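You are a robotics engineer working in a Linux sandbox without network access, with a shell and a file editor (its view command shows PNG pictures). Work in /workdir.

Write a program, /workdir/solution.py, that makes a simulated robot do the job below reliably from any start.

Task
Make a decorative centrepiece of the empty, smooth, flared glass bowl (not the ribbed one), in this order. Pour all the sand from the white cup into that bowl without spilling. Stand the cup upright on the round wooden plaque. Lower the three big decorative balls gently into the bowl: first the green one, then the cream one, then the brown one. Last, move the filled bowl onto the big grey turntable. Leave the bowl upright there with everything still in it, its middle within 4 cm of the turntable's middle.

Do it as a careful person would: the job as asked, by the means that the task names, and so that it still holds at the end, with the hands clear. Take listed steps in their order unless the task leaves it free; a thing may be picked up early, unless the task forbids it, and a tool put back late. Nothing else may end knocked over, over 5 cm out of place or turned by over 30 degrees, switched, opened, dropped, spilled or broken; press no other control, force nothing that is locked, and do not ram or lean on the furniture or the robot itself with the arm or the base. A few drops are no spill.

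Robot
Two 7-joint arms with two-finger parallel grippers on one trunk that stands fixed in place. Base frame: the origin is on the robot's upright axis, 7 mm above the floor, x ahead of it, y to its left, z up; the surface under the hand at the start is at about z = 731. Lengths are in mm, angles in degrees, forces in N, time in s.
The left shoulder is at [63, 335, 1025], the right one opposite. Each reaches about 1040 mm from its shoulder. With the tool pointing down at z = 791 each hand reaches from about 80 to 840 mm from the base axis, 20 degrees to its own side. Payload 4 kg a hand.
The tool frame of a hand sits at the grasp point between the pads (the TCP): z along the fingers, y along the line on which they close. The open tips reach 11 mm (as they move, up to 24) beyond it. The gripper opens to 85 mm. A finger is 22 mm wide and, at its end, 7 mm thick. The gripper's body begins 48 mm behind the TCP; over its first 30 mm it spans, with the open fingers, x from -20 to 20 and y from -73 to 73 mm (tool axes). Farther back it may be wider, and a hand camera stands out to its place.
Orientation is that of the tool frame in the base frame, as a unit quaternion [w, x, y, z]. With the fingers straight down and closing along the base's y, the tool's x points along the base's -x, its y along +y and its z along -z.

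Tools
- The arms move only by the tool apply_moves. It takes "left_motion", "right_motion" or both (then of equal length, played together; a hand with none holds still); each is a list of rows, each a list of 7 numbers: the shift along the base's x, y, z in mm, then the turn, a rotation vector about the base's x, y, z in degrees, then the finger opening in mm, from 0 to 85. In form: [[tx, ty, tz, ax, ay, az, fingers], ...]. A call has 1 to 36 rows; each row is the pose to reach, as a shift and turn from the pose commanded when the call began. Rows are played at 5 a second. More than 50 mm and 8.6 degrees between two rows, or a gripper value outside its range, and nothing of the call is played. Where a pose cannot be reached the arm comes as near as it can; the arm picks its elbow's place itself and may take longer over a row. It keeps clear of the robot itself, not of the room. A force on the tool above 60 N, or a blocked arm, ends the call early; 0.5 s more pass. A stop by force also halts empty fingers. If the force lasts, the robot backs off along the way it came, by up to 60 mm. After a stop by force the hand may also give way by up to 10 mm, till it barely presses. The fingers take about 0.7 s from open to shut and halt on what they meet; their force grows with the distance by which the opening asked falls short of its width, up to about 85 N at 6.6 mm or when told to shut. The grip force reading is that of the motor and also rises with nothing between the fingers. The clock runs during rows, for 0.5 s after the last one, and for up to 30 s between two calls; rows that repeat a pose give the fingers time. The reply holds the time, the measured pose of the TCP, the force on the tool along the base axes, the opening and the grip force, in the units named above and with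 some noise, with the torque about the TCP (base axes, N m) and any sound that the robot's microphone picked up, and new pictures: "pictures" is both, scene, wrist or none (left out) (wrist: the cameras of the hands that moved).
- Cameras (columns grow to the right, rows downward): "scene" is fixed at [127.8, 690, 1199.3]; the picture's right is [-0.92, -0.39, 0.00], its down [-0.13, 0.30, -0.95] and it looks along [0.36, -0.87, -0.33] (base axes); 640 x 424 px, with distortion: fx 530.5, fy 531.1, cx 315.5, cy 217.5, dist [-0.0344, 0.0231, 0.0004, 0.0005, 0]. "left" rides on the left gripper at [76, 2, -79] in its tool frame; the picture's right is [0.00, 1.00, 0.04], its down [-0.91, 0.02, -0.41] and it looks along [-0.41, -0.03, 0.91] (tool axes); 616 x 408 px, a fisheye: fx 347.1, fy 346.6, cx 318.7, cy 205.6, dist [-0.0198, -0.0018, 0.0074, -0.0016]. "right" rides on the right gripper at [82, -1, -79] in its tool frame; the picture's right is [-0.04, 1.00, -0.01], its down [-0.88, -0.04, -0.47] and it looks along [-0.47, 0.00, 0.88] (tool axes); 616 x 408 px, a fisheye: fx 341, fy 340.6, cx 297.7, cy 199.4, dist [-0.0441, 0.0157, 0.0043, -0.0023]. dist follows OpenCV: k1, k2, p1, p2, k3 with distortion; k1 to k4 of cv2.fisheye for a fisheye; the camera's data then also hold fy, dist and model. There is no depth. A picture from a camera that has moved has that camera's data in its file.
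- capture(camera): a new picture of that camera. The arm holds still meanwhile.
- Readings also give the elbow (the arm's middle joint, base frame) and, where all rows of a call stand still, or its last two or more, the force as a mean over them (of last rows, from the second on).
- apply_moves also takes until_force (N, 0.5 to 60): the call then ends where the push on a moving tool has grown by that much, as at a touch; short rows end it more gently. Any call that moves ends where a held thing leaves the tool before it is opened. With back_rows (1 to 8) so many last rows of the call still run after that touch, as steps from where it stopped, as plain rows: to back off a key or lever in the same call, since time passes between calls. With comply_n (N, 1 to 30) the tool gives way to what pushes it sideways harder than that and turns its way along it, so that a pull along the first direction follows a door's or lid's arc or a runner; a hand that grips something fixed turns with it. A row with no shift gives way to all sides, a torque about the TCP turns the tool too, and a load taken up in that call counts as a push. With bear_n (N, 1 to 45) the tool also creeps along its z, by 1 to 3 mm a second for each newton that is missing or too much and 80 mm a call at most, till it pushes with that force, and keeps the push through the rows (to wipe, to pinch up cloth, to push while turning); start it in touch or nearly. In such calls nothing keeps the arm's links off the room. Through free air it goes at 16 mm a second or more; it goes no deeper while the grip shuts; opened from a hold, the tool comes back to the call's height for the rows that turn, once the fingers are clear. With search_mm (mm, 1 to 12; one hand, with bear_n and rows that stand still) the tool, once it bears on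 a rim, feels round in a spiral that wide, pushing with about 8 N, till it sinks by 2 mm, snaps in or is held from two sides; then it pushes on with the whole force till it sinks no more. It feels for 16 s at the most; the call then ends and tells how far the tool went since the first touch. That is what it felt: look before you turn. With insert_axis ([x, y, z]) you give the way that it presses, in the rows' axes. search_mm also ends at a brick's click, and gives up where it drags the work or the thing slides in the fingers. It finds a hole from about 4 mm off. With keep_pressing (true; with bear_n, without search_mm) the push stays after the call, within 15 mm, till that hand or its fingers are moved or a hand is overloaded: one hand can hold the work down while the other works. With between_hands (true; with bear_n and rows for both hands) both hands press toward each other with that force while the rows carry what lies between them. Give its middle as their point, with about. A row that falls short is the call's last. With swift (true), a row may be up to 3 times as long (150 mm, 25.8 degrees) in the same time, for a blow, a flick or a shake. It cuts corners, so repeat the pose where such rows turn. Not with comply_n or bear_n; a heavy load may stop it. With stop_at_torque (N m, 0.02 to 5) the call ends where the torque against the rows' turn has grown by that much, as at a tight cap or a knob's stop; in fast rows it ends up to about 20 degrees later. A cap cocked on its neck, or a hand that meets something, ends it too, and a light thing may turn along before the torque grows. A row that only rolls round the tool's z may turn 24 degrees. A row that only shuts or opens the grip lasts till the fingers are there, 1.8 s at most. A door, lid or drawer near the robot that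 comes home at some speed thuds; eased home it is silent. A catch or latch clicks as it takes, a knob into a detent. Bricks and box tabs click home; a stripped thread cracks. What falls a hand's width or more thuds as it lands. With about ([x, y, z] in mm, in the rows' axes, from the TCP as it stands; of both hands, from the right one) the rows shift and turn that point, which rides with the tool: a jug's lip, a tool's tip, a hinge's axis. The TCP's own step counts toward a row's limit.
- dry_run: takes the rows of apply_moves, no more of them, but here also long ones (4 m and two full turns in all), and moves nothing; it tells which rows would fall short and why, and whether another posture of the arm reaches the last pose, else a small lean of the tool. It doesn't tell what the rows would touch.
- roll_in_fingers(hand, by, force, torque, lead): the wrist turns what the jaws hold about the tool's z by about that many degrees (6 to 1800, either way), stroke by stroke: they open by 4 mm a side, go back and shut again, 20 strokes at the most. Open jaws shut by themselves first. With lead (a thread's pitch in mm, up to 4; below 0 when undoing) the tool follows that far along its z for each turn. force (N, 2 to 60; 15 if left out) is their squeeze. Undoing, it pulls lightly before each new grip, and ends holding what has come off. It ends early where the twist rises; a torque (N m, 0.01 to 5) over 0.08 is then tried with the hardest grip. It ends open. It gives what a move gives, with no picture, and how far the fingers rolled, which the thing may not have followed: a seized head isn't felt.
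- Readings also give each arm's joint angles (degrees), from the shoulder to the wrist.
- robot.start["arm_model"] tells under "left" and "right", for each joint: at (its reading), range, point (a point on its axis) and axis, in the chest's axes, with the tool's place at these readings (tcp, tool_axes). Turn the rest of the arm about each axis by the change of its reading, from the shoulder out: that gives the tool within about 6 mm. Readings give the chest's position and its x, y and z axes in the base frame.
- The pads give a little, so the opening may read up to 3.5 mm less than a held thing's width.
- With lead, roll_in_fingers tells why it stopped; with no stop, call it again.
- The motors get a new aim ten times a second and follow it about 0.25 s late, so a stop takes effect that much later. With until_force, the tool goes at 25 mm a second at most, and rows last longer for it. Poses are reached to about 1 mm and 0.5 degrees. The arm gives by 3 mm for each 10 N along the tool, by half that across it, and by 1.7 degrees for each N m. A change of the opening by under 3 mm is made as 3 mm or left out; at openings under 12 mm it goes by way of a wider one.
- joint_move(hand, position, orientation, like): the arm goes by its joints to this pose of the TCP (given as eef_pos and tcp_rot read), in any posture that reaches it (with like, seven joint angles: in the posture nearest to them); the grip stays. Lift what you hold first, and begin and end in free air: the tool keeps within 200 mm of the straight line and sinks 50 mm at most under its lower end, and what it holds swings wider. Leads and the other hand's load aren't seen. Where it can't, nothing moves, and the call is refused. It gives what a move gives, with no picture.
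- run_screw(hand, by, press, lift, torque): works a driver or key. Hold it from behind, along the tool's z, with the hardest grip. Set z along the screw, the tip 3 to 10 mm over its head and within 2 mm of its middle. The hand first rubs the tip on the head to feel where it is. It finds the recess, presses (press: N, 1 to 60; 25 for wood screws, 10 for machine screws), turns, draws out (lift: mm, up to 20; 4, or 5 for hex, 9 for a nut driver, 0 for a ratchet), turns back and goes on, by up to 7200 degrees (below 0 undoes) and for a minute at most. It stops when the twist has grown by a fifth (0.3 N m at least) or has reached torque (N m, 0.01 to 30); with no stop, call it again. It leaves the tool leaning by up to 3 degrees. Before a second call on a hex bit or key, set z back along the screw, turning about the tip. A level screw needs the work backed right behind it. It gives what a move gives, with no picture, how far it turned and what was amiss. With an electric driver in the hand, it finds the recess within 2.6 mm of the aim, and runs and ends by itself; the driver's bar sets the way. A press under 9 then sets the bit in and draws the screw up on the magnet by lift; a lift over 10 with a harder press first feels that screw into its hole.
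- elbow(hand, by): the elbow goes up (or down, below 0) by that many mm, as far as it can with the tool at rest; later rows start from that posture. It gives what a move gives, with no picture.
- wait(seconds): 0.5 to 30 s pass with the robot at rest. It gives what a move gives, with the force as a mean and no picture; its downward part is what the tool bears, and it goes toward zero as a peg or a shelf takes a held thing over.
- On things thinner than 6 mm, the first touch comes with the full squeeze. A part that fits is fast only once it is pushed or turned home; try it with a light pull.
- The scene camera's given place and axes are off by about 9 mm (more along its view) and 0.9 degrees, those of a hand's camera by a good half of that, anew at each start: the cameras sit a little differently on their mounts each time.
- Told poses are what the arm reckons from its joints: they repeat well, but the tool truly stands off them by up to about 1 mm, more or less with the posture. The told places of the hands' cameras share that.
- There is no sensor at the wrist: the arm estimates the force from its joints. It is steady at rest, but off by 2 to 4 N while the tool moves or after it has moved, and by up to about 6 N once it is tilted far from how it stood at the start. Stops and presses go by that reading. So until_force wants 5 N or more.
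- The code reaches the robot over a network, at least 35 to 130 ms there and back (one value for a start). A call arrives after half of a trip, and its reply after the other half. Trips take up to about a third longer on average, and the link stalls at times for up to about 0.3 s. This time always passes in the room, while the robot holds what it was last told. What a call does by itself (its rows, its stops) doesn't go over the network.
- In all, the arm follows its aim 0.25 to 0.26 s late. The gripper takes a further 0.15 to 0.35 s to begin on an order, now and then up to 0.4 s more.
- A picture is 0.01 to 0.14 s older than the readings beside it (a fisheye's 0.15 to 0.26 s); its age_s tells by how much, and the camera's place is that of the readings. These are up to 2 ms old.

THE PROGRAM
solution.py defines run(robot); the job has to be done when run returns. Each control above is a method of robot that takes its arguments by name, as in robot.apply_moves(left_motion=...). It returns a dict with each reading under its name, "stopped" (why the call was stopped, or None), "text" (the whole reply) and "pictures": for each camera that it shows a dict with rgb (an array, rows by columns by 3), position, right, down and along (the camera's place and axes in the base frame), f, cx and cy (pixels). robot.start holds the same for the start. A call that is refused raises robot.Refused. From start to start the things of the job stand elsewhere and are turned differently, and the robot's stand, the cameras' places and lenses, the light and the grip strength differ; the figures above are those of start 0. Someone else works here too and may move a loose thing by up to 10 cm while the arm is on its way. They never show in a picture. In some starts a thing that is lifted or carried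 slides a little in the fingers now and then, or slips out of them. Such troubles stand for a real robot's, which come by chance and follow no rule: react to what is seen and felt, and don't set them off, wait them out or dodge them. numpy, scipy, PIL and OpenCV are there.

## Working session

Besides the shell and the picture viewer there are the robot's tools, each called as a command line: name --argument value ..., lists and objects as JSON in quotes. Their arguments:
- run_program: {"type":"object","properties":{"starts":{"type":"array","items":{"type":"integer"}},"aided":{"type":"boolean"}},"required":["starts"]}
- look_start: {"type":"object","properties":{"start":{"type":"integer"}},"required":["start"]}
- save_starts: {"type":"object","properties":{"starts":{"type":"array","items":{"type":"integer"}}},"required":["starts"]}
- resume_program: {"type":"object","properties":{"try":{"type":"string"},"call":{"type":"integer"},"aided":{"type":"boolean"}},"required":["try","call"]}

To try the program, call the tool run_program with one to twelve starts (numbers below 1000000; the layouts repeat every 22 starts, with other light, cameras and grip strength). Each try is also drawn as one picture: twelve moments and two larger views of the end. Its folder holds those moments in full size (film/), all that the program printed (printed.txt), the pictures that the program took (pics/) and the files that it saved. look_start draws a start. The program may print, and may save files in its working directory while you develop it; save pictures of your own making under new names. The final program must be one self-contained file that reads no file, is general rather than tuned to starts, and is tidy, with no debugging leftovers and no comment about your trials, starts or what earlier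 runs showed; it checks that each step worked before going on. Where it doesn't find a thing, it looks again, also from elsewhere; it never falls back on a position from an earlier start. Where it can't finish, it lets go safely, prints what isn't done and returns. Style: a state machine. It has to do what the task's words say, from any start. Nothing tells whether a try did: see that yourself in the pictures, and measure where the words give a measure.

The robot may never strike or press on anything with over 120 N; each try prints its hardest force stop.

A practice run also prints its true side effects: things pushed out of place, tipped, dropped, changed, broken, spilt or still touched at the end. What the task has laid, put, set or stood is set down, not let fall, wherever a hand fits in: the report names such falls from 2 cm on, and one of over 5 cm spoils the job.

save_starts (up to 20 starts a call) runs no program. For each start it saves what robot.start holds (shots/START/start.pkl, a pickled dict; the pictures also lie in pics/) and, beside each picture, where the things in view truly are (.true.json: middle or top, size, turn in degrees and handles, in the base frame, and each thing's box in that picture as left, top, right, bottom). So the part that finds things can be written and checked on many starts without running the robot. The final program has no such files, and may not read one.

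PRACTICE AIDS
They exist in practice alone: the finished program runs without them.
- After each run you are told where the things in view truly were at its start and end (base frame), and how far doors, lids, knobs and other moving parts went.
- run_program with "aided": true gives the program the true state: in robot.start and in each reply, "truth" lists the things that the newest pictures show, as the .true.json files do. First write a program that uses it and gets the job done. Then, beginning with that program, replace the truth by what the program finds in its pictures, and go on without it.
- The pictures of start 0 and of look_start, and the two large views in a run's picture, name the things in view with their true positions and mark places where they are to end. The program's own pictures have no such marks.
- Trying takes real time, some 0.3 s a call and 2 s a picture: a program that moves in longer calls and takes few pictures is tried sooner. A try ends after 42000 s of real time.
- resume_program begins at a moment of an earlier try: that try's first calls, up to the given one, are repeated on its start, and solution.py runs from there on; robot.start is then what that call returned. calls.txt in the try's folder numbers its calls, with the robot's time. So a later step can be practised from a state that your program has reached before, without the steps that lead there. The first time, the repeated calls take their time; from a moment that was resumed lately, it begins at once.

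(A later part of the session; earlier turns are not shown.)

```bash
            if stopped and touch and "as was asked" in stopped:
                return True
            self.check_arrival(path[-1], stopped)
        return False

    def check_arrival(self, pose, stopped):
        if stopped:
            raise Trouble(stopped)
        if norm(self.pose[0] - pose[0]) > 10 or norm(rotvec(self.pose[1] @ pose[1].T)) > 5:
            raise Trouble(f"the {self.hand} hand fell short of its pose")

    def set_fingers(self, opening):
        self.fingers = float(np.clip(opening, 0, OPEN))
        self.link.call("apply_moves", **{f"{self.hand}_motion": [[0] * 6 + [self.fingers]] * 4})

    def squeezes(self):
        """Whether something keeps the fingers from the opening that they were told."""
        return self.read("opening") > self.fingers + 1.2 and self.read("gripper_force") > 5

    def jump(self, pose, q):
        """Go by the joints through free air to a pose, in the posture q."""
        quat = np.roll(Rotation.from_matrix(pose[1]).as_quat(), 1)
        reply = self.link.call("joint_move", hand=self.hand, position=pose[0].tolist(),
                               orientation=quat.tolist(), like=q.tolist())
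        self.check_arrival(pose, reply["stopped"])


'''+s[b:]
s=s.replace('''        reply = getattr(self.robot, name)(**arguments)
''','''        try:
            reply = getattr(self.robot, name)(**arguments)
        except self.robot.Refused as refusal:
            raise Trouble(f"{name} was refused: {refusal}") from refusal
''')
open('dev/m_motion.py','w').write(s)
EOF
cat > dev/m_job.py <<'EOF'


# ---------------------------------------------------------------- the workplace

WORK_AREA = (200, 950, -650, 700)
SURVEY = (  # hand, place of the TCP, lean, roll
    ("left", (400, 450), 25, 0), ("right", (520, -20), 30, 60), ("right", (600, -300), 30, -60),
    ("right", (430, -330), 45, 0), ("left", (600, 330), 25, -70), ("left", (660, 50), 30, 20),
    ("left", (560, -170), 35, 80), ("left", (400, -60), 30, -30), ("left", (420, 170), 40, 0))
PARK = {"left": (330, 560), "right": (280, -640)}
SEEN = 0.25  # the least score of a thing that counts as seen
SURE = 0.4  # a score that needs no second look

Rehearsal = namedtuple("Rehearsal", "postures margin clearance")
Hold = namedtuple("Hold", "thing centre axis taken_at")  # centre and axis in the tool frame


class Workplace:
    """What is known of the things on the table, and how to look at them and move among them."""

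    def __init__(self, robot):
        self.link = Link(robot)
        self.arms = {hand: Arm(self.link, hand) for hand in HANDS}
        self.arm, self.helper = self.arms["left"], self.arms["right"]
        self.mounts = {hand: np.zeros(6) for hand in HANDS}
        self.high = min(arm.pose[0][2] for arm in self.arms.values())
        self.table = None
        self.cup = Thing("white cup", 35.7, 83, sand, colour_depth=1.5)
        self.bowl = Thing("flared bowl", 86.7, 91, dark_line=True)
        self.plaque = Thing("wooden plaque", 58.3, 6.5, wood)
        self.turntable = Thing("turntable", 115.2, 23, grey)
        self.balls = [Thing(f"{colour.__name__} ball", 32.6, 33, colour, ball=True) for colour in (green, cream, brown)]
        self.clutter = []
        self.in_bowl = []
        self.hold = None

    def things(self, but=()):
        """The things that stand on the table at known places."""
        things = [self.cup, self.bowl, self.plaque, self.turntable, *self.balls, *self.clutter]
        return [t for t in things if t.centre is not None and t not in but and not (self.hold and t is self.hold.thing)]

    # ---- moving

    def other(self, arm):
        return self.helper if arm is self.arm else self.arm

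    def load_spheres(self, hold):
        """A held thing as spheres in the tool frame."""
        thing, centre, axis = hold[:3]
        if thing.ball:
            return np.r_[centre, thing.radius][None]
        foot = 0.42 if thing is self.bowl else 0.8
        rings = [circle(centre - axis * (5 + u * (thing.height - 10)), thing.radius * (1 - u + u * foot) - 4, axis, 24)
                 for u in (0, 0.5, 1)]
        return np.c_[np.vstack(rings), np.full(72, 5.0)]

    def tool_spheres(self, arm):
        spheres = hand_spheres(min(float(arm.read("opening")), OPEN))
        return np.vstack([spheres, self.load_spheres(self.hold)]) if self.hold and arm is self.arm else spheres

    def body(self, arm):
        return arm.kin.spheres(arm.joints, self.tool_spheres(arm))

    def clearance(self, spheres, but=(), body=None):
        """The least gap from spheres to the table, the things and another arm's spheres."""
        points, radii = spheres[:, :3], spheres[:, 3]
        gaps = [(t.distance(points) - radii).min() for t in self.things(but)]
        if self.table is not None:
            gaps.append((points[:, 2] - radii).min() - self.table + 10)
        if body is not None:
            gaps.append((cdist(points, body[:, :3]) - radii[:, None] - body[:, 3]).min() - 20)
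        return min(gaps, default=np.inf)

    def rehearse(self, arm, q, poses, tool, but=()):
        """Follow straight lines through the poses on the arm's model; None if they are out of reach."""
        postures = [q]
        for pose in resample([arm.kin.forward(q)[:2], *poses], 40, 9):
            q, miss = arm.kin.track(q, pose)
            if miss > 2:
                return None
            postures.append(q)
        swept = np.vstack([arm.kin.spheres(q, tool) for q in postures[1:]])
        return Rehearsal(postures, min(map(arm.kin.margin, postures)), self.clearance(swept, but))

    def travel(self, arm, pose, q=None):
        """Take an empty hand to a pose through free air, by way of high poses if need be."""
        q = arm.kin.posture(pose) if q is None else q
        if q is None:
            raise Trouble("a pose is out of reach")
        tool, body = self.tool_spheres(arm), self.body(self.other(arm))

        def gap(*postures):
            swept = [arm.kin.spheres(u, tool) for a, b in zip(postures, postures[1:]) for u in np.linspace(a, b, 25)]
            return self.clearance(np.vstack(swept), body=body)

        def raised(posture, rise):
            p, rot = arm.kin.forward(posture)[:2]
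            pull = min(0.3 * rise, max(norm(p[:2] - arm.kin.shoulder[:2]) - 550, 0))
            p = at_height(p - pull * heading(arm.kin.outward(p)), max(p[2], min(p[2] + rise, self.high)))
            return arm.kin.track(posture, (p, rot), rounds=20)[0]

        now = arm.joints
        routes = [[q]] + [[raised(now, rise), q] for rise in (80, 200)] + [[raised(q, 150), q]]
        routes += [[raised(now, rise), raised(q, rise), q] for rise in (120, 350)]
        enough = min(30.0, gap(now, now) - 3, gap(q, q) - 3)
        route = next((r for r in routes if gap(now, *r) >= enough), None) or max(routes, key=lambda r: gap(now, *r))
        if gap(now, *route) < min(8.0, enough):
            raise Trouble("there is no clear way for the arm")
        for posture in route[:-1]:
            arm.jump(arm.kin.forward(posture)[:2], posture)
        arm.jump(pose, q)

    def park(self, arm):
        pose = arm.planar([*PARK[arm.hand], self.high + 20], 5)
        if norm(arm.pose[0] - pose[0]) > 10:
            self.travel(arm, pose)

    def lower(self, pose, beyond, force=6.0, tolerance=5.0):
        """Go down slowly until the held thing touches, at most that far beyond the pose."""
        for _ in range(3):
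            touched = self.arm.move(shifted(pose, up=-beyond), step=2.5, angle=1, touch=force)
            if not touched or self.arm.pose[0][2] - pose[0][2] < tolerance:
                return
        if self.arm.pose[0][2] - pose[0][2] > tolerance + 10:
            raise Trouble("something is in the way below")

    # ---- looking

    def look(self, arm, hide_load=True):
        self.link.call("wait", seconds=0.5)
        picture = self.link.call("capture", camera=arm.hand)["pictures"][arm.hand]
        view = View(picture, arm.hand, self.mounts[arm.hand], arm.pose, np.clip(arm.read("opening"), 0, OPEN))
        for *centre, radius in self.body(self.other(arm)):
            view.hide(sphere_outline(np.array(centre), radius, view.eye, 12), border=1)
        if hide_load:
            self.hide_load(view)
        return view

    def hide_load(self, view):
        if self.hold and self.hold.thing is not self.bowl:
            load = carried(self.load_spheres(self.hold), self.arm.pose)
            view.hide(sphere_outline(load[:, :3], load[0, 3], view.eye, 24).reshape(-1, 3))

    def look_from(self, arm, target, options, keep_off=None):
        """Look at a target from the first option (azimuth, distance, rise) that is clear and in reach."""
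        body = self.body(self.other(arm))
        body = body if keep_off is None else np.vstack([body, keep_off])
        for (az, distance, rise), roll in itertools.product(options, (0, 70, -70)):
            pose = arm.aimed(target + distance * heading(az) + rise * UP, target, roll)
            q = arm.kin.posture(pose)
            if q is not None and arm.kin.margin(q) > 8:
                if self.clearance(arm.kin.spheres(q, self.tool_spheres(arm)), body=body) > 30:
                    self.travel(arm, pose, q)
                    return self.look(arm)
        raise Trouble("there is no place to look from")

    def close_looks(self, target, sides=(-40, 40), rise=270):
        """Views of a spot from the working hand, from its near side."""
        back = self.arm.kin.outward(target) + 180
        return [self.look_from(self.arm, target, [(back + side * k, distance, rise + more) for more in (0, 60, 130)
                                                  for k in (1, 0.4) for distance in (90, 150, 30, 220)])
                for side in sides]

    def watch(self, thing, postures):
        """Post the helper's camera where it sees a thing and is out of the working arm's way."""
        tool = self.tool_spheres(self.arm)
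        swept = np.vstack([self.arm.kin.spheres(q, tool) for q in postures[::2]])
        options = [(az, distance, rise) for distance, rise in ((230, 290), (300, 330), (380, 380), (460, 430))
                   for az in (-110, -95, -130, -80)]
        return self.look_from(self.helper, thing.centre, options, swept)

    def survey_views(self):
        views = []
        for hand, place, lean, roll in SURVEY:
            arm = self.arms[hand]
            if arm is self.arm and views:
                self.park(self.helper)
            self.travel(arm, arm.planar([*place, self.high], lean, roll))
            views.append(self.look(arm))
        return views

    def neighbours(self, thing):
        """The things whose places this one cannot share."""
        groups = (self.cup, self.plaque), (self.bowl, self.turntable, *self.in_bowl)
        return self.things(but=next((g for g in groups if thing in g), (thing,)))

    def shift(self, thing, centre):
        """Note a thing's new place, and return by how far it has moved."""
        step = centre - thing.centre
        for moved in [thing] + (self.in_bowl if thing is self.bowl else []):
            moved.centre = moved.centre + step
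        return norm(step)

    def sight(self, thing, views, reach=130, free=0.05):
        """The thing in these views, near where it was last seen, or None."""
        finds = thing.find(views, around(thing.centre, reach), [thing.centre[2]], (free, 0.05), self.neighbours(thing))
        centre, radius = thing.fit(views, thing.centre, thing.radius, (free, 0.05), reaches=(4, 2.5, 2))
        stay = Find(thing.evidence(views, centre[None], radius, 0.8)[0], centre, radius)
        if stay.score >= max(0.6 * SEEN, (0.95 if norm(finds[0].centre - centre) < 25 else 0.7) * finds[0].score):
            return stay
        return finds[0] if finds[0].score >= SEEN else None

    def follow(self, thing, *views, free=0.05):
        """Find a thing again in these views, and return by how far it has moved."""
        found = self.sight(thing, views, free=free)
        if found is None:
            raise Trouble(f"the {thing.name} is not to be seen where it was")
        return self.shift(thing, found.centre)

    def notice(self, views, but=()):
        """Follow other loose things that are in plain view; True if one of them has been moved."""
        moved = False
        for thing in self.things([*but, *self.clutter, *self.in_bowl]):
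            plain = [v for v in views if norm(v.eye - thing.centre) < 480
                     and sample(v.clear, thing.outline(v, thing.centre, thing.radius, 24)).mean() > 0.8]
            found = self.sight(thing, plain) if plain else None
            if found and found.score > SURE and norm(found.centre - thing.centre) > 15:
                moved = self.shift(thing, found.centre) > 0
        return moved

    def search(self, thing, views, heights, free):
        """Find a thing anywhere on the table; doubtful places get a closer look."""
        finds = thing.find(views, WORK_AREA, heights, free, self.neighbours(thing))
        rival = max((f.score for f in finds if norm(f.centre - finds[0].centre) > 30), default=0)
        if finds[0].score > max(SURE, 1.4 * rival):
            return finds[0]
        spots = [f.centre for f in finds] + [np.array([x, y, np.mean(heights)]) for x in (430, 650) for y in (0, 300, -300)]
        tried = []
        for spot in spots:
            if any(norm(spot - t) < 100 for t in tried) or norm(spot[:2] - self.arm.kin.shoulder[:2]) > 980:
                continue
            tried.append(spot)
            near = self.close_looks(spot)
            best = thing.find(near, around(spot, 180), heights, (1, 0.3), self.neighbours(thing))[0]
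            if best.score > SEEN:
                same = norm(best.centre - spot) < 8
                return Find(best.score, *thing.fit(near + same * views, best.centre, best.radius, free))
        raise Trouble(f"the {thing.name} is nowhere to be seen")

    def measure(self):
        """Calibrate the cameras, and find the table and all things with their sizes."""
        views = self.survey_views()
        depths = calibrate(views, self.mounts)[:, 2]
        levels = np.arange(self.high - 600, self.high - 200)
        rough = levels[np.exp(-((depths[:, None] - levels) / 8) ** 2).sum(0).argmax()]
        gauges = self.balls[0], self.balls[2]
        for ball in gauges:
            ball.centre, ball.radius = self.search(ball, views, rough + np.arange(-10, 51, 12), (30, 5))[1:]
        scale = np.mean([ball.scale for ball in gauges])
        self.table = np.mean([ball.centre[2] - ball.scale * ball.nominal_height for ball in gauges])
        self.clutter = find_cans(views, (300, 1050, -500, 650), self.table, scale)
        ribbed = Thing("ribbed bowl", 104.5, 85, dark_line=True)
        ribbed.rescale(scale)
        score, ribbed.centre, ribbed.radius = ribbed.find(views, WORK_AREA, [self.table + ribbed.height], (5, 3))[0]
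        self.clutter += [ribbed] * bool(score > SURE)
        for thing in (self.bowl, self.turntable, self.plaque, self.cup, self.balls[1]):
            thing.rescale(scale)
            free = (3, 3) if thing is self.bowl else (0.3, 0.3) if thing.ball else (0.4, 1.5)
            thing.centre, thing.radius = self.search(thing, views, [self.table + thing.height], free)[1:]
        for thing in self.things(self.clutter):
            thing.height = thing.centre[2] - self.table

    def find_again(self, thing, heights):
        """Look for a lost thing: first around its last place, then all over the table."""
        views = self.close_looks(at_height(thing.centre, heights[0]), rise=300)
        best = thing.find(views, around(thing.centre, 220), heights, (1, 0.05), self.neighbours(thing))[0]
        if best.score < (SEEN + SURE) / 2:
            best = self.search(thing, self.survey_views(), heights, (1, 0.05))
        self.shift(thing, best.centre)
        return views

    def sight_in_bowl(self, ball, views):
        """Whether the ball is seen in the bowl; if so, its place is noted."""
        heights = self.bowl.centre[2] + np.arange(-52, 30, 5) * self.bowl.scale
        best = ball.find(views, around(self.bowl.centre, 0.65 * self.bowl.radius), heights, (10, 0.05))[0]
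        if best.score < 0.7 * SEEN or norm(best.centre[:2] - self.bowl.centre[:2]) > 0.75 * self.bowl.radius:
            return False
        ball.centre = best.centre
        return True

    def check_hold(self):
        """See that the thing is still in the hand, and how it sits there. Returns the view past it."""
        thing = self.hold.thing
        view = self.look(self.arm, hide_load=False)
        if not self.arm.squeezes():
            raise Trouble(f"the {thing.name} is not in the fingers")
        p, rot = self.arm.pose
        score, centre, axis = thing.fit_held(view, p + rot @ self.hold.centre, rot @ self.hold.axis)
        if score > SEEN:
            self.hold = self.hold._replace(centre=rot.T @ (centre - p), axis=rot.T @ axis)
        self.hide_load(view)
        return view


# ---------------------------------------------------------------- the job

CUP_LEAN = 60.0  # of the fingers from straight down, round the cup
CUP_GRIP_DEPTH = 25.0  # of the pads under the cup's rim
RIM_LEAN = 43.5  # of the bowl's wall at its rim
RIM_GRIP_DEPTH = 11.0  # of the TCP down the bowl's wall
RIM_OPENING = 30.0
POUR_ROLLS = np.arange(0, 151, 15)
ROUNDS = 5  # of looking and correcting within one step
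ATTEMPTS = 4  # at one step


class State(Enum):
    SURVEY = auto()
    GRIP_CUP = auto()
    POUR = auto()
    STAND_CUP = auto()
    GRIP_BALL = auto()
    LOWER_BALL = auto()
    GRIP_BOWL = auto()
    SET_BOWL = auto()
    INSPECT = auto()
    RECOVER = auto()
    GIVE_UP = auto()
    DONE = auto()


def best_plan(options, rehearse, what, tries=12):
    """The best of (merit, plan) options, once the rehearsal's room is added to the merit."""
    best = None
    for merit, plan in sorted(options, key=lambda o: -o[0]):
        if best is not None and (merit <= best[0] or tries <= 0):
            break
        trial = rehearse(plan)
        tries -= 1
        if trial is not None and trial.clearance > 1 and trial.margin > 2:
            value = merit + min(trial.clearance - 20, 0) + min(trial.margin - 12, 0)
            if best is None or value > best[0]:
                best = value, plan, trial
    if best is None:
        raise Trouble(f"there is no clear way to {what}")
    return best[1:]


class Job(Workplace):
    """The state machine: each state is a method that does one step, checks it and names the next."""

    def __init__(self, robot):
        super().__init__(robot)
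        self.surveyed = self.poured = self.cup_stands = self.bowl_stands = False
        self.failures = Counter()

    def run(self):
        state = State.SURVEY
        while state is not State.DONE:
            try:
                state = getattr(self, state.name.lower())()
            except Trouble as trouble:
                print(f"{state.name}: {trouble}")
                step = self.next_step(), len(self.in_bowl)
                self.failures[step] += 1
                state = State.RECOVER if self.failures[step] <= ATTEMPTS else State.GIVE_UP

    def next_step(self):
        if not self.surveyed:
            return State.SURVEY
        if not (self.poured and self.cup_stands):
            return State.GRIP_CUP
        if len(self.in_bowl) < len(self.balls):
            return State.GRIP_BALL
        return State.INSPECT if self.bowl_stands else State.GRIP_BOWL

    @property
    def next_ball(self):
        return next(ball for ball in self.balls if ball not in self.in_bowl)

    # ---- shared moves

    def approach(self, thing, plan):
        """Bring the open fingers round a thing, looking at every stage and following if it has been moved.

        plan() gives the stages, the last being the grip, and the posture at the first one.
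        """
        for _ in range(ROUNDS):
            stages, q = plan()
            planned_for = thing.centre.copy()
            self.travel(self.arm, stages[0], q)
            for i in range(len(stages)):
                view = self.look(self.arm)
                moved = self.follow(thing, view, free=0.3)
                drift = thing.centre - planned_for
                if norm(drift) > 12 or (i == len(stages) - 1 and moved > 7) or (i == 0 and self.notice([view], [thing])):
                    if i:
                        self.arm.move(*stages[i - 1::-1], step=25)
                    break
                p, rot = stages[min(i + 1, len(stages) - 1)]
                if i < len(stages) - 2:
                    self.arm.move((p + drift, rot), step=30)
                elif norm(p + drift - self.arm.pose[0]) > 1.5 and self.arm.move((p + drift, rot), step=5, touch=10):
                    raise Trouble(f"the fingers met something on their way to the {thing.name}")
            else:
                return
        raise Trouble(f"the {thing.name} does not stay in its place")

    def close_on(self, thing, width, squeeze):
        """Shut the fingers on a thing of about that width, asking that much less than it has."""
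        self.arm.set_fingers(width + 6)
        self.arm.set_fingers(width - squeeze)
        for _ in range(2):
            if self.arm.fingers > 0 and self.arm.read("opening") - self.arm.fingers < squeeze - 1.5:
                self.arm.set_fingers(self.arm.fingers - 3)
        if not self.arm.squeezes() or abs(self.arm.read("opening") - width) > 6:
            raise Trouble(f"the fingers did not close on the {thing.name}")
        p, rot = self.arm.pose
        self.hold = Hold(thing, rot.T @ (thing.centre - p), rot.T @ UP, (p, rot))

    def upright_pose(self, hold, centre, az):
        """The pose that has a held thing upright with its centre there, the fingers pointing along az."""
        rot = Rotation.align_vectors([UP, heading(az)], [hold.axis, UP], weights=[np.inf, 1])[0].as_matrix()
        return centre - rot @ hold.centre, rot

    def let_go(self, opening, back, up):
        """Open the fingers and draw them off the thing."""
        p, rot = self.arm.pose
        self.shift(self.hold.thing, p + rot @ self.hold.centre)
        self.arm.set_fingers(min(opening, self.arm.read("opening") + 9))
        self.hold = None
        if opening > self.arm.fingers:
            self.arm.set_fingers(opening)
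        self.arm.move(shifted((p, rot), back=back), step=12)
        self.arm.move(shifted((p, rot), back=back + 0.3 * up, up=0.7 * up))

    def set_down(self, support, top, az, watcher):
        """Stand the held thing on the middle of a support that rises that far over the table."""

        def target():
            centre = at_height(support.centre, self.table + top + self.hold.thing.height)
            return self.upright_pose(self.hold, centre, az)

        for _ in range(ROUNDS):
            self.arm.move(shifted(target(), up=14), step=18, angle=3)
            before = target()[0]
            view = self.check_hold()
            moved = self.follow(support, view if watcher is self.arm else self.look(watcher))
            if moved > 20:
                return False
            if norm(target()[0] - before) < 6:
                break
        self.arm.move(shifted(target(), up=9), step=5, angle=1.5)
        self.lower(target(), beyond=5)
        return True

    # ---- survey

    def survey(self):
        self.measure()
        self.surveyed = True
        return self.next_step()

    # ---- the cup

    def pour_poses(self, hold, side):
        """Poses that roll the cup over to that side while its lip comes over the middle of the bowl."""
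        rim, poses = self.bowl.centre, []
        az = self.arm.kin.outward(rim)
        level = self.upright_pose(hold, rim, az)[1]
        lean = np.degrees(np.arccos(-level[2, 2]))
        for roll in POUR_ROLLS:
            rot = turn(heading(az - 90), (min(145 - lean, 92) - lean) * min(roll / 120, 1)) @ level @ turn(UP, side * roll)
            axis = rot @ hold.axis
            lip = rot @ hold.centre + self.cup.radius * unit(axis * axis[2] - UP)
            poses.append((at_height(rim - min(roll / 100, 1) * lip, rim[2] + np.interp(roll, [105, 150], [92, 108])), rot))
        return poses

    def cup_route(self, start, end):
        """From one upright pose of the cup to another, swinging round the shoulder above the other things."""
        z = max(start[0][2], end[0][2])
        shoulder = self.arm.kin.shoulder
        reach = min(norm(start[0][:2] - shoulder[:2]), norm(end[0][:2] - shoulder[:2]))
        middle = (start[0] + end[0]) / 2
        middle = at_height(shoulder, z) + heading(self.arm.kin.outward(middle)) * np.clip(reach - 90, 540, 680)
        rot = turn(rotvec(end[1] @ start[1].T), 0.6) @ start[1]
        way = [(middle, rot)] if norm(end[0][:2] - start[0][:2]) > 150 else []
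        return [(at_height(start[0], z), start[1]), *way, (at_height(end[0], z), end[1])]

    def plan_cup_grip(self):
        cup, kin, options = self.cup, self.arm.kin, []
        for offset in range(-130, 131, 10):
            rot = tool_axes(kin.outward(cup.centre) + offset, CUP_LEAN)
            grip = shifted((cup.centre - CUP_GRIP_DEPTH * UP, rot), back=5 + 0.9 * (cup.radius - cup.nominal_radius))
            stages = [shifted(grip, back=90, up=70), shifted(grip, back=72), grip]
            room = self.clearance(np.vstack([carried(hand_spheres(OPEN), s) for s in stages]), [cup])
            options.append((min(room, 35) * 0.3 - 0.06 * abs(offset + 15), stages))

        def rehearse(stages):
            q, grip = kin.posture(stages[0], bends=(-60,)), stages[-1]
            if q is None or q[5] > 5:
                return None
            hold = Hold(cup, grip[1].T @ (cup.centre - grip[0]), grip[1].T @ UP, grip)
            way = stages[1:] + self.cup_route(grip, self.pour_poses(hold, 1)[0])
            return self.rehearse(self.arm, q, way, hand_spheres(OPEN), [cup])

        stages, trial = best_plan(options, rehearse, "grip the cup", tries=30)
        return stages, trial.postures[0]

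    def grip_cup(self):
        self.arm.set_fingers(OPEN)
        self.approach(self.cup, self.plan_cup_grip)
        self.close_on(self.cup, 1.92 * self.cup.radius, 4.5)
        self.arm.move(shifted(self.arm.pose, up=25), step=8)
        self.check_hold()
        return State.STAND_CUP if self.poured else State.POUR

    def plan_pour(self):
        def rehearse(poses):
            way = self.cup_route(self.arm.pose, poses[0]) + poses
            return self.rehearse(self.arm, self.arm.joints, way, self.tool_spheres(self.arm))

        return best_plan([(-4 * side, self.pour_poses(self.hold, side)) for side in (-1, 1)], rehearse, "pour")

    def sand_share(self, view, centre, radius, axis=UP):
        """How much of a disc looks like sand: its colour, and grainy."""
        uv = np.vstack([view.project(circle(centre, radius * np.sqrt(u), axis, 24)) for u in np.linspace(0.02, 1, 10)])
        level = view.soft.mean(2) + 0.03
        grainy = ramp(blur(np.abs(level / blur(level, 4) - 1), 3), 0.025, 0.05)
        return float(np.mean(sand(view.tone(uv), None) * sample(grainy, uv)))

    def sand_in_cup(self):
        view = self.check_hold()
        p, rot = self.arm.pose
        axis = rot @ self.hold.axis
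        return self.sand_share(view, p + rot @ self.hold.centre - 0.9 * self.cup.height * axis, 0.65 * self.cup.radius, axis)

    def sand_in_bowl(self):
        return self.sand_share(self.look(self.helper), self.bowl.centre - 0.8 * self.bowl.height * UP, 0.3 * self.bowl.radius)

    def pour(self):
        self.follow(self.bowl, self.watch(self.bowl, self.plan_pour()[1].postures))
        for _ in range(ROUNDS):
            poses = self.plan_pour()[0]
            self.arm.move(*self.cup_route(self.arm.pose, poses[0]), poses[0], step=28, angle=5)
            before = self.hold.centre
            self.check_hold()
            if self.follow(self.bowl, self.look(self.helper)) > 8 or norm(self.hold.centre - before) > 5:
                continue
            self.arm.move(*poses[1:5], step=15, angle=5)
            if self.follow(self.bowl, self.look(self.helper)) > 10:
                self.arm.move(*poses[3::-1], step=15, angle=5)
                continue
            self.arm.move(*poses[5:9], step=10, angle=2.2)
            self.link.call("wait", seconds=1.5)
            self.arm.move(*poses[9:], step=10, angle=2)
            self.link.call("wait", seconds=2.5)
            self.arm.move(*poses[-2::-1], step=20, angle=6)
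            if self.sand_in_cup() < 0.03:
                if self.sand_in_bowl() < 0.1:
                    print("The cup is empty, but little sand is to be seen in the bowl.")
                self.poured = True
                self.cup.colour, self.cup.colour_depth = grey, 0.0
                return State.STAND_CUP
        raise Trouble("the sand is not all in the bowl")

    def plan_cup_stand(self):
        centre = at_height(self.plaque.centre, self.table + 12 * self.plaque.scale + self.cup.height)
        outward = self.arm.kin.outward(centre)

        def rehearse(az):
            end = self.upright_pose(self.hold, centre, az)
            way = self.cup_route(self.arm.pose, shifted(end, up=95)) + [shifted(end, up=5)]
            return self.rehearse(self.arm, self.arm.joints, way, self.tool_spheres(self.arm), [self.plaque])

        options = [(-0.15 * abs(offset), outward + offset) for offset in range(-45, 46, 15)]
        az, trial = best_plan(options, rehearse, "stand the cup on the plaque")
        return az, self.cup_route(self.arm.pose, shifted(self.upright_pose(self.hold, centre, az), up=95)), trial

    def stand_cup(self):
        for _ in range(ROUNDS):
            az, route, trial = self.plan_cup_stand()
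            if self.follow(self.plaque, self.watch(self.plaque, trial.postures)) > 15:
                continue
            self.arm.move(*route, step=32, angle=5)
            view = self.look(self.helper)
            if self.follow(self.plaque, view) > 15 or self.notice([view], [self.plaque]):
                continue
            self.check_hold()
            if self.set_down(self.plaque, 12 * self.plaque.scale, az, self.helper):
                self.let_go(OPEN, back=70, up=80)
                self.check_cup([self.look(self.arm), self.look(self.helper)])
                self.park(self.helper)
                return self.next_step()
        raise Trouble("the plaque does not stay in its place")

    def check_cup(self, views):
        self.cup_stands = False
        self.follow(self.plaque, *views)
        self.follow(self.cup, *views, free=3)
        rise = self.cup.centre[2] - self.table - self.cup.height - 12 * self.plaque.scale
        if norm(self.cup.centre[:2] - self.plaque.centre[:2]) > 0.4 * self.plaque.radius or abs(rise) > 7:
            raise Trouble("the cup does not stand on the plaque")
        self.cup_stands = True

    # ---- the balls

    def plan_ball_grip(self):
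        ball, options = self.next_ball, []
        for lean, roll in itertools.product((0, 15, 30, 45), range(-90, 91, 15)):
            grip = shifted(self.arm.planar(ball.centre, lean, roll), back=2)
            room = self.clearance(carried(hand_spheres(OPEN), grip), [ball])
            stages = [shifted(grip, back=140), shifted(grip, back=60), grip]
            options.append((min(room, 20) - 0.04 * abs(roll) - 0.12 * lean, stages))

        def rehearse(stages):
            q = self.arm.kin.posture(stages[0])
            way = stages[1:] + [shifted(stages[-1], up=140)]
            return None if q is None else self.rehearse(self.arm, q, way, hand_spheres(OPEN), [ball])

        stages, trial = best_plan(options, rehearse, f"grip the {ball.name}", tries=30)
        return stages, trial.postures[0]

    def grip_ball(self):
        ball = self.next_ball
        self.arm.set_fingers(OPEN)
        self.approach(ball, self.plan_ball_grip)
        self.close_on(ball, 2 * ball.radius + 0.5, 5.0)
        self.arm.move(shifted(self.arm.pose, up=25), step=8)
        self.check_hold()
        return State.LOWER_BALL

    def ball_places(self):
        """(merit, place) for the held ball: low in the bowl, and leaving the near rim free for the fingers."""
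        bowl = self.bowl
        near = self.arm.kin.outward(bowl.centre) + 180
        if not self.in_bowl:
            return [(0.0, bowl.centre + 5 * heading(near) - 42 * bowl.scale * UP)]
        sides = np.arange(0, 360, 15)
        places = [resting_place(bowl, self.hold.thing.radius + 0.5, self.in_bowl, near + side) for side in sides]
        lowest = min(place[2] for place in places)
        merits = [lowest - place[2] - 14 * ramp(abs(wrap(side)), 120, 40) for side, place in zip(sides, places)]
        return sorted(zip(merits, places), key=lambda option: -option[0])[:8]

    def plan_ball_release(self):
        """The way over the bowl, and the pose at which the fingers open."""
        ball, bowl, options = self.hold.thing, self.bowl, []
        hand = hand_spheres(2 * ball.radius + 8)
        top = max([bowl.centre[2]] + [b.centre[2] + b.radius for b in self.in_bowl]) + ball.radius + 25
        for (merit, place), lean, roll in itertools.product(self.ball_places(), (10, 20, 30, 40), range(-90, 91, 15)):
            rot = self.arm.planar(place, lean, roll)[1]
            for rise in range(1, 15, 2):
                pose = place + rise * UP - rot @ self.hold.centre, rot
                spheres = carried(hand, pose)
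                gaps = [wall_distance(bowl, spheres[:, :3])] + [b.distance(spheres[:, :3]) for b in self.in_bowl]
                gap = (np.min(gaps, axis=0) - spheres[:, 3]).min()
                if gap > 0.5:
                    over = shifted(pose, up=top - place[2])
                    room = min(self.clearance(carried(hand, p), [bowl, *self.in_bowl]) for p in (pose, over))
                    value = merit - rise + 0.5 * min(gap, 8) + 0.5 * min(room, 25) - 0.02 * abs(roll) - 0.08 * lean
                    options.append((value, (over, pose)))
                    break

        def route(over):
            p, rot = self.arm.pose
            return [(at_height(p, max(p[2], over[0][2])), rot), over]

        def rehearse(plan):
            if not self.arm.kin.spans(plan[0]):
                return None
            way = route(plan[0]) + [plan[1], shifted(plan[1], back=60)]
            return self.rehearse(self.arm, self.arm.joints, way, hand, [bowl, *self.in_bowl])

        (over, pose), _ = best_plan(options, rehearse, f"lower the {ball.name} into the bowl", tries=40)
        return route(over), pose

    def lower_ball(self):
        ball = self.hold.thing
        for _ in range(ROUNDS):
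            route, pose = self.plan_ball_release()
            planned_for, held_at = self.bowl.centre.copy(), self.hold.centre

            def correction():
                self.follow(self.bowl, self.check_hold())
                return self.bowl.centre - planned_for - pose[1] @ (self.hold.centre - held_at)

            self.arm.move(*route, step=32, angle=6)
            change = correction()
            if norm(change) > 6:
                continue
            self.arm.move((at_height(pose[0] + change, max(pose[0][2] + 24, self.bowl.centre[2])), pose[1]), step=15)
            change = correction()
            if norm(change) > 8:
                continue
            self.lower((pose[0] + change, pose[1]), beyond=0, tolerance=6 if self.in_bowl else 12)
            self.let_go(2 * ball.radius + 8, back=60, up=70)
            self.check_bowl([self.look(self.arm)] + self.close_looks(self.bowl.centre, sides=(60,), rise=230), ball)
            return self.next_step()
        raise Trouble("the bowl does not stay in its place")

    def check_bowl(self, views, *new):
        """See where the bowl stands and that its balls, and any new one, lie in it."""
        self.follow(self.bowl, *views, free=0.3)
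        expected = [*self.in_bowl, *new]
        self.in_bowl = [ball for ball in expected if self.sight_in_bowl(ball, views)]
        for ball in expected:
            if ball not in self.in_bowl:
                raise Trouble(f"the {ball.name} is not to be seen in the bowl")

    # ---- the bowl

    def rim_pose(self, centre, az, roll):
        """The pose that has the near wall of a bowl with that centre between the pads."""
        return shifted((centre - self.bowl.radius * heading(az), tool_axes(az, RIM_LEAN, roll)), back=-RIM_GRIP_DEPTH)

    def bowl_routes(self, hold, start):
        """(merit, (azimuth at the end, way)) for carrying the bowl low and level to over the turntable."""
        first = start[0] + start[1] @ hold.centre
        z = self.table + 26 * self.turntable.scale + self.bowl.height + 14
        first, last = at_height(first, z), at_height(self.turntable.centre, z)
        az, load, options = azimuth(start[1][:, 2]), self.load_spheres(hold), []
        for offset, swerve in itertools.product((0, -20, 20, -40, 40), (0, 40, 80, 120, 160)):
            end = az + wrap(self.arm.kin.outward(last) + offset - az)
            way = [self.upright_pose(hold, first + u * (last - first) - [swerve * k, 0, 0], az + u * (end - az))
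                   for u, k in ((0, 0), (0.05, 0.6), (0.25, 1), (0.5, 1), (0.75, 1), (0.95, 0.6), (1, 0))]
            room = self.clearance(np.vstack([carried(load, p) for p in way[1:-1]]), [self.bowl, self.turntable, *self.balls])
            options.append((min(room, 35) - 0.1 * abs(offset) - 0.04 * swerve, (end, way)))
        return options

    def rehearse_carry(self, hold, q, way):
        tool = np.vstack([hand_spheres(RIM_OPENING), self.load_spheres(hold)])
        return self.rehearse(self.arm, q, way, tool, [self.bowl, self.turntable, *self.balls])

    def plan_bowl_grip(self):
        bowl, hand, options = self.bowl, hand_spheres(RIM_OPENING), []
        for offset, roll in itertools.product(range(-80, 81, 10), (90, -90)):
            grip = self.rim_pose(bowl.centre, self.arm.kin.outward(bowl.centre) + offset, roll)
            stages = [shifted(grip, back=90, up=30), shifted(grip, back=50), grip]
            spheres = np.vstack([carried(hand, shifted(grip, back=back)) for back in (0, 15, 30, 50)])
            gap = min((ball.distance(spheres[:, :3]) - spheres[:, 3]).min() for ball in self.in_bowl)
            room = self.clearance(spheres, [bowl, *self.balls])
            if gap > -4:
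                options.append((1.5 * min(gap, 10) + 0.5 * min(room, 25) - 0.1 * abs(offset) + roll / 90, stages))

        def rehearse(stages):
            q, (p, rot) = self.arm.kin.posture(stages[0]), stages[-1]
            reach = None if q is None else self.rehearse(self.arm, q, stages[1:], hand, [bowl, *self.balls])
            if reach is None:
                return None
            hold = Hold(bowl, rot.T @ (bowl.centre - p), rot.T @ UP, (p, rot))
            for _, (_, way) in sorted(self.bowl_routes(hold, (p, rot)), key=lambda o: -o[0])[:4]:
                carry = self.rehearse_carry(hold, reach.postures[-1], way)
                if carry is not None and carry.margin > 2:
                    return reach._replace(margin=min(reach.margin, carry.margin))
            return None

        stages, trial = best_plan(options, rehearse, "grip the bowl")
        return stages, trial.postures[0]

    def grip_bowl(self):
        views = self.close_looks(self.turntable.centre, sides=(0,), rise=320)
        self.follow(self.turntable, *views)
        self.notice(views, [self.turntable])
        self.arm.set_fingers(RIM_OPENING)
        self.approach(self.bowl, self.plan_bowl_grip)
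        self.close_on(self.bowl, 6.5, 6.5)
        self.arm.move(shifted(self.arm.pose, up=15), step=4)
        self.check_hold()
        return State.SET_BOWL

    def set_bowl(self):
        for _ in range(ROUNDS):
            (az, way), _ = best_plan(self.bowl_routes(self.hold, self.arm.pose),
                                     lambda plan: self.rehearse_carry(self.hold, self.arm.joints, plan[1]),
                                     "carry the bowl to the turntable")
            self.arm.move(way[0], step=8, angle=2)
            self.arm.move(*way[1:], step=16, angle=3)
            if self.set_down(self.turntable, 26 * self.turntable.scale, az, self.arm):
                self.let_go(RIM_OPENING, back=55, up=70)
                self.bowl_stands = True
                return State.INSPECT
        raise Trouble("the turntable does not stay in its place")

    # ---- checking and putting right

    def inspect(self):
        """Look at the whole result once more."""
        self.bowl_stands = False
        self.arm.set_fingers(OPEN)
        views = self.close_looks(self.bowl.centre, rise=240)
        self.follow(self.turntable, *views)
        self.check_bowl(views)
        off = norm(self.bowl.centre[:2] - self.turntable.centre[:2])
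        if off > 25:
            raise Trouble(f"the bowl stands {off:.0f} mm off the turntable's middle")
        self.bowl_stands = True
        self.check_cup(self.close_looks(self.cup.centre, rise=230))
        self.park(self.arm)
        print(f"The centrepiece is done; the bowl stands {off:.0f} mm from the turntable's middle.")
        return State.DONE

    def free_hand(self):
        """Put back what is still held, open the fingers and draw the hand clear."""
        arm, hold = self.arm, self.hold
        self.link.call("wait", seconds=1.5)
        if hold and arm.squeezes():
            p, rot = arm.pose
            level = self.upright_pose(hold, p, azimuth(rot[:, 2]))[1] if hold.thing is self.cup else rot
            z = max(p[2], hold.taken_at[0][2] + (40 if hold.thing is self.bowl else 130))
            arm.move((at_height(p, z), level), (at_height(hold.taken_at[0], z), hold.taken_at[1]), step=20, angle=4)
            arm.move(shifted(hold.taken_at, up=25), step=15)
            self.lower(hold.taken_at, beyond=3, tolerance=20)
            self.let_go(min(arm.read("opening") + 25, OPEN), back=60, up=70)
            return
        if hold:
            p, rot = arm.pose
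            self.shift(hold.thing, at_height(p + rot @ hold.centre, hold.thing.centre[2]))
            self.hold = None
        if self.table is not None and arm.pose[0][2] < self.table + 170:
            arm.set_fingers(max(arm.read("opening") + 12, RIM_OPENING))
            arm.move(shifted(arm.pose, back=60), shifted(arm.pose, back=80, up=60), step=15)

    def recover(self):
        """Free the hand and find the things of the next step again."""
        self.free_hand()
        self.arm.set_fingers(OPEN)
        self.park(self.helper)
        step = self.next_step()
        if step is State.SURVEY:
            return step
        if step is State.GRIP_CUP:
            level = self.table + self.cup.height
            self.find_again(self.cup, [level, level + 12 * self.plaque.scale])
            target = self.plaque if self.poured else self.bowl
            self.find_again(target, [target.centre[2]])
            return step
        level = self.table + self.bowl.height
        self.find_again(self.bowl, [level, level + 26 * self.turntable.scale])
        views = self.close_looks(self.bowl.centre, rise=230)
        handled = self.balls[:len(self.in_bowl) + 1] if self.balls[-1] not in self.in_bowl else self.balls
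        self.in_bowl = [ball for ball in handled if self.sight_in_bowl(ball, views)]
        target = self.next_ball if self.next_step() is State.GRIP_BALL else self.turntable
        self.find_again(target, [self.table + target.height])
        return self.next_step()

    def give_up(self):
        for action in (self.free_hand, lambda: self.park(self.helper), lambda: self.park(self.arm)):
            try:
                action()
            except Trouble as trouble:
                print(f"While letting go: {trouble}")
        steps = [("pour the sand into the bowl", self.poured), ("stand the cup on the plaque", self.cup_stands),
                 *((f"lower the {ball.name} into the bowl", ball in self.in_bowl) for ball in self.balls),
                 ("move the bowl onto the turntable", self.bowl_stands)]
        print("Not done:", "; ".join(name for name, done in steps if not done) or "the last check")
        return State.DONE


def run(robot):
    Job(robot).run()
EOF
python3 - <<'EOF'
s=open('/workdir/dev/m_motion.py').read()
s=s.replace("from scipy.spatial.transform","from scipy.spatial.distance import cdist\nfrom scipy.spatial.transform")
s=s.replace('''    def posture(self''','''    def wrist(self, pose):
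        return pose[0] - norm(self.tcp - self.points[5]) * pose[1][:, 2]

    def spans(self, pose):
        """Whether the arm is long enough for a pose."""
        length = norm(self.points[3] - self.points[1]) + norm(self.points[5] - self.points[3])
        return norm(self.wrist(pose) - self.shoulder) < length - 6

    def posture(self''')
s=s.replace('''        wrist = pose[0] - norm(self.tcp - self.points[5]) * pose[1][:, 2]
        best = None
        for bend in bends:
            q = np.array([self.outward(wrist)''','''        best = None
        for bend in bends if self.spans(pose) else ():
            q = np.array([self.outward(self.wrist(pose))''')
open('/workdir/dev/m_motion.py','w').write(s)
EOF
cat > dev/dbg.py <<'EOF'


# ======== DEV ONLY
import pickle as _pk, traceback as _tb, time as _time
np.set_printoptions(precision=1,suppress=True,linewidth=200)
_LOG=[]; _J=[]; _VIEWS=[]; _N=[0]; _TR={}
def _log(*a): _LOG.append(f"[{_N[0]} {_J[0].link.readings['clock']:.0f}s] "+' '.join(str(x) for x in a))
_print=print
def print(*a): _log('PRINT',*a); _print(*a)
def _truth(th):
    T=_J[0].link.readings.get('truth') or []
    n={'white cup':'sand cup','flared bowl':'flared bowl','wooden plaque':'round wooden plaque','turntable':'turntable','spray can':'black spray paint can','ribbed bowl':'ribbed bowl'}.get(th.name,'decorative ball')
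    out=[]
    for t in T:
        if t['name']==n:
            c=np.array(t.get('centre',t.get('top')),float)
            if not th.ball and 'foot_top_z' in t and 'plaque' not in n: c[2]=t['foot_top_z'][1]
            out.append((c,t.get('tilt')))
    return out
def _err(th,c):
    o=_truth(th)
    if not o: return ''
    t,tilt=min(o,key=lambda t:norm(t[0]-c)); return f'err {c-t}'+('' if th.ball or not tilt else f' truetilt {tilt}')
def _wrap(cls,name,after):
    f=getattr(cls,name)
    def g(self,*a,**k):
        r=f(self,*a,**k); after(self,r,*a,**k); return r
    setattr(cls,name,g)
def _call(self,r,name,**k):
    _N[0]+=1
    extra=[l for l in r['text'].split('\n') if not l.startswith(('left','right','chest','clock','taken','stops so far'))]
    if extra: _log('  !',name,[e[:230] for e in extra],self.readings['left_eef_pos'],self.readings['left_ft_force'],self.readings['left_opening'])
_wrap(Link,'call',_call)
_vi=View.__init__
def _vinit(self,picture,hand,mount,pose,opening):
    _vi(self,picture,hand,mount,pose,opening); self.id=len(_VIEWS); _VIEWS.append((self,{k:v for k,v in picture.items() if k!='rgb'},hand,pose,float(opening),_N[0]))
    if len(_VIEWS)>14:
        v=_VIEWS[-15]; _VIEWS[-15]=(np.packbits(v[0].clear>0),)+v[1:]
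View.__init__=_vinit
_wrap(Thing,'find',lambda s,r,views,*a,**k:_log('   find',s.name,'v',[v.id for v in views],' '.join(f'{f.score:.2f}@{norm(f.centre-r[0].centre):.0f}' for f in r),r[0].centre,f'r {r[0].radius:.1f}',_err(s,r[0].centre)))
_wrap(Workplace,'sight',lambda s,r,th,views,**k:_log('  sight',th.name,'NONE' if r is None else f'{r.score:.2f} moved {norm(r.centre-th.centre):.1f} {_err(th,r.centre)}'))
_wrap(Thing,'fit_held',lambda s,r,v,c,ax:_log('  held',s.name,'v',v.id,f'{r[0]:.2f} d',r[1]-c,f'tilt {np.degrees(np.arccos(min(r[2][2],1))):.1f}',_err(s,r[1]),'op',_J[0].arm.read('opening'),_J[0].arm.read('gripper_force')))
_wrap(Job,'sand_share',lambda s,r,v,*a:_log('  sand v',v.id,f'{r:.3f}'))
_wrap(Job,'close_on',lambda s,r,th,w,sq:_log('  closed',th.name,f'{w:.1f}',s.arm.fingers,s.arm.read('opening'),s.arm.read('gripper_force'),'q',s.arm.joints))
_wrap(Workplace,'lower',lambda s,r,pose,**k:_log('  lowered',s.arm.pose[0]-pose[0],'F',s.arm.read('ft_force'),'q',s.arm.joints,'rel bowl',s.arm.pose[0]+s.arm.pose[1]@s.hold.centre-at_height(s.bowl.centre,s.table)))
_wrap(Workplace,'sight_in_bowl',lambda s,r,b,v:_log('  inbowl',b.name,r,b.centre-s.bowl.centre+s.bowl.height*UP))
_wrap(Workplace,'measure',lambda s,r:_log('  table',f'{s.table:.1f}',s.mounts,[(t.name,t.centre,_err(t,t.centre)) for t in s.clutter]))
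_bp=best_plan
def best_plan(o,r,what,**k):
    t=_time.time(); p,tr=_bp(o,r,what,**k); _log('  plan',what,f'margin {tr.margin:.0f} clear {tr.clearance:.0f} qend',tr.postures[-1].round(),f'{_time.time()-t:.1f}s'); return p,tr
def _state(n):
    f=getattr(Job,n)
    def g(self): _log('STATE',n); return f(self)
    setattr(Job,n,g)
for _s in State:
    if _s is not State.DONE: _state(_s.name.lower())
def run(robot):
    j=Job(robot); _J.append(j); t=_time.time()
    try: j.run()
    except Exception: _log(_tb.format_exc()); _print(_tb.format_exc()[-600:])
    _log('real',round(_time.time()-t),'cpu',round(_time.process_time()))
    open('log.txt','w').write('\n'.join(_LOG)+'\n')
    _pk.dump(dict(mounts=j.mounts,views=[((np.packbits(v[0].clear>0) if isinstance(v[0],View) else v[0]),)+v[1:] for v in _VIEWS]),open('views.pkl','wb'))
EOF
cat > dev/build.sh <<'EOF'
#!/bin/bash
# usage: build.sh [final] ; concatenates the modules into solution.py (with dev logging unless final)
cd /workdir/dev
if [ "$1" = final ]; then cat m_motion.py m_view.py m_things.py m_job.py > ../solution.py
else cat m_motion.py m_view.py m_things.py m_job.py dbg.py $1 > ../solution.py; fi
python3 -c "exec(open('/workdir/solution.py').read())" && wc -l ../solution.py
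EOF
chmod +x dev/build.sh; dev/build.sh; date
```

```text
1593 ../solution.py
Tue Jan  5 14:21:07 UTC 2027
```

run_program --starts '[0]' --aided true

```text
start 0: the program ran to its end; ended at 208 s after 91 calls; force stops 0; side effects: none; picture: runs/008_start0/film.png
truly, at the start (base frame, mm): sand cup middle [356.0, 110.0, 773.0], turned -59.0 degrees; flared bowl middle [702.0, 85.0, 777.0], turned -89.0 degrees; round wooden plaque middle [468.0, -310.0, 737.0], turned 144.0 degrees; decorative ball middle [499.0, 85.0, 764.0], turned -19.0 degrees; decorative ball middle [397.0, -9.0, 764.0], turned -86.0 degrees; decorative ball middle [438.0, -167.0, 764.0], turned -60.0 degrees; turntable top [699.0, -238.0, 757.0], turned -89.0 degrees
truly, at the end (base frame, mm): sand cup middle [356.0, 110.0, 773.0], turned -59.0 degrees; flared bowl middle [702.0, 85.0, 777.0], turned -89.0 degrees; round wooden plaque middle [468.0, -310.0, 737.0], turned 144.0 degrees; decorative ball middle [499.0, 85.0, 764.0], turned -19.0 degrees; decorative ball middle [397.0, -9.0, 764.0], turned -86.0 degrees; decorative ball middle [438.0, -167.0, 764.0], turned -60.0 degrees; turntable top [699.0, -238.0, 757.0], turned -89.0 degrees
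truly, parts that move: black can trigger turns from 0 (shut) to 17 (open) degrees: -0 at the start, -0 to -0 on the way, -0 at the end; turntable plate turns from 0 (shut) to 360 (open) degrees: 0 at the start, 0 to 0 on the way, 0 at the end; outlet switch turns from -14 (shut) to 14 (open) degrees: 14 at the start, 14 to 14 on the way, 14 at the end; loaded glue stick slides from 0 (shut) to 97 (open) mm: 29.2 at the start, 29.2 to 29.2 on the way, 29.2 at the end; gold can trigger turns from 0 (shut) to 17 (open) degrees: -0 at the start, -0 to -0 on the way, -0 at the end; wire stand turns from 0 (shut) to 60 (open) degrees: 0 at the start, 0 to 0 on the way, 0 at the end
GRIP_CUP: there is no clear way to grip the cup
GRIP_CUP: there is no clear way to grip the cup
GRIP_CUP: there is no clear way to grip the cup
GRIP_CUP: there is no clear way to grip the cup
GRIP_CUP: there is no clear way to grip the cup
Not done: pour the sand into the bowl; stand the cup on the plaque; lower the green ball into the bowl; lower the cream ball into the bowl; lower the brown ball into the bowl; move the bowl onto the turntable
```

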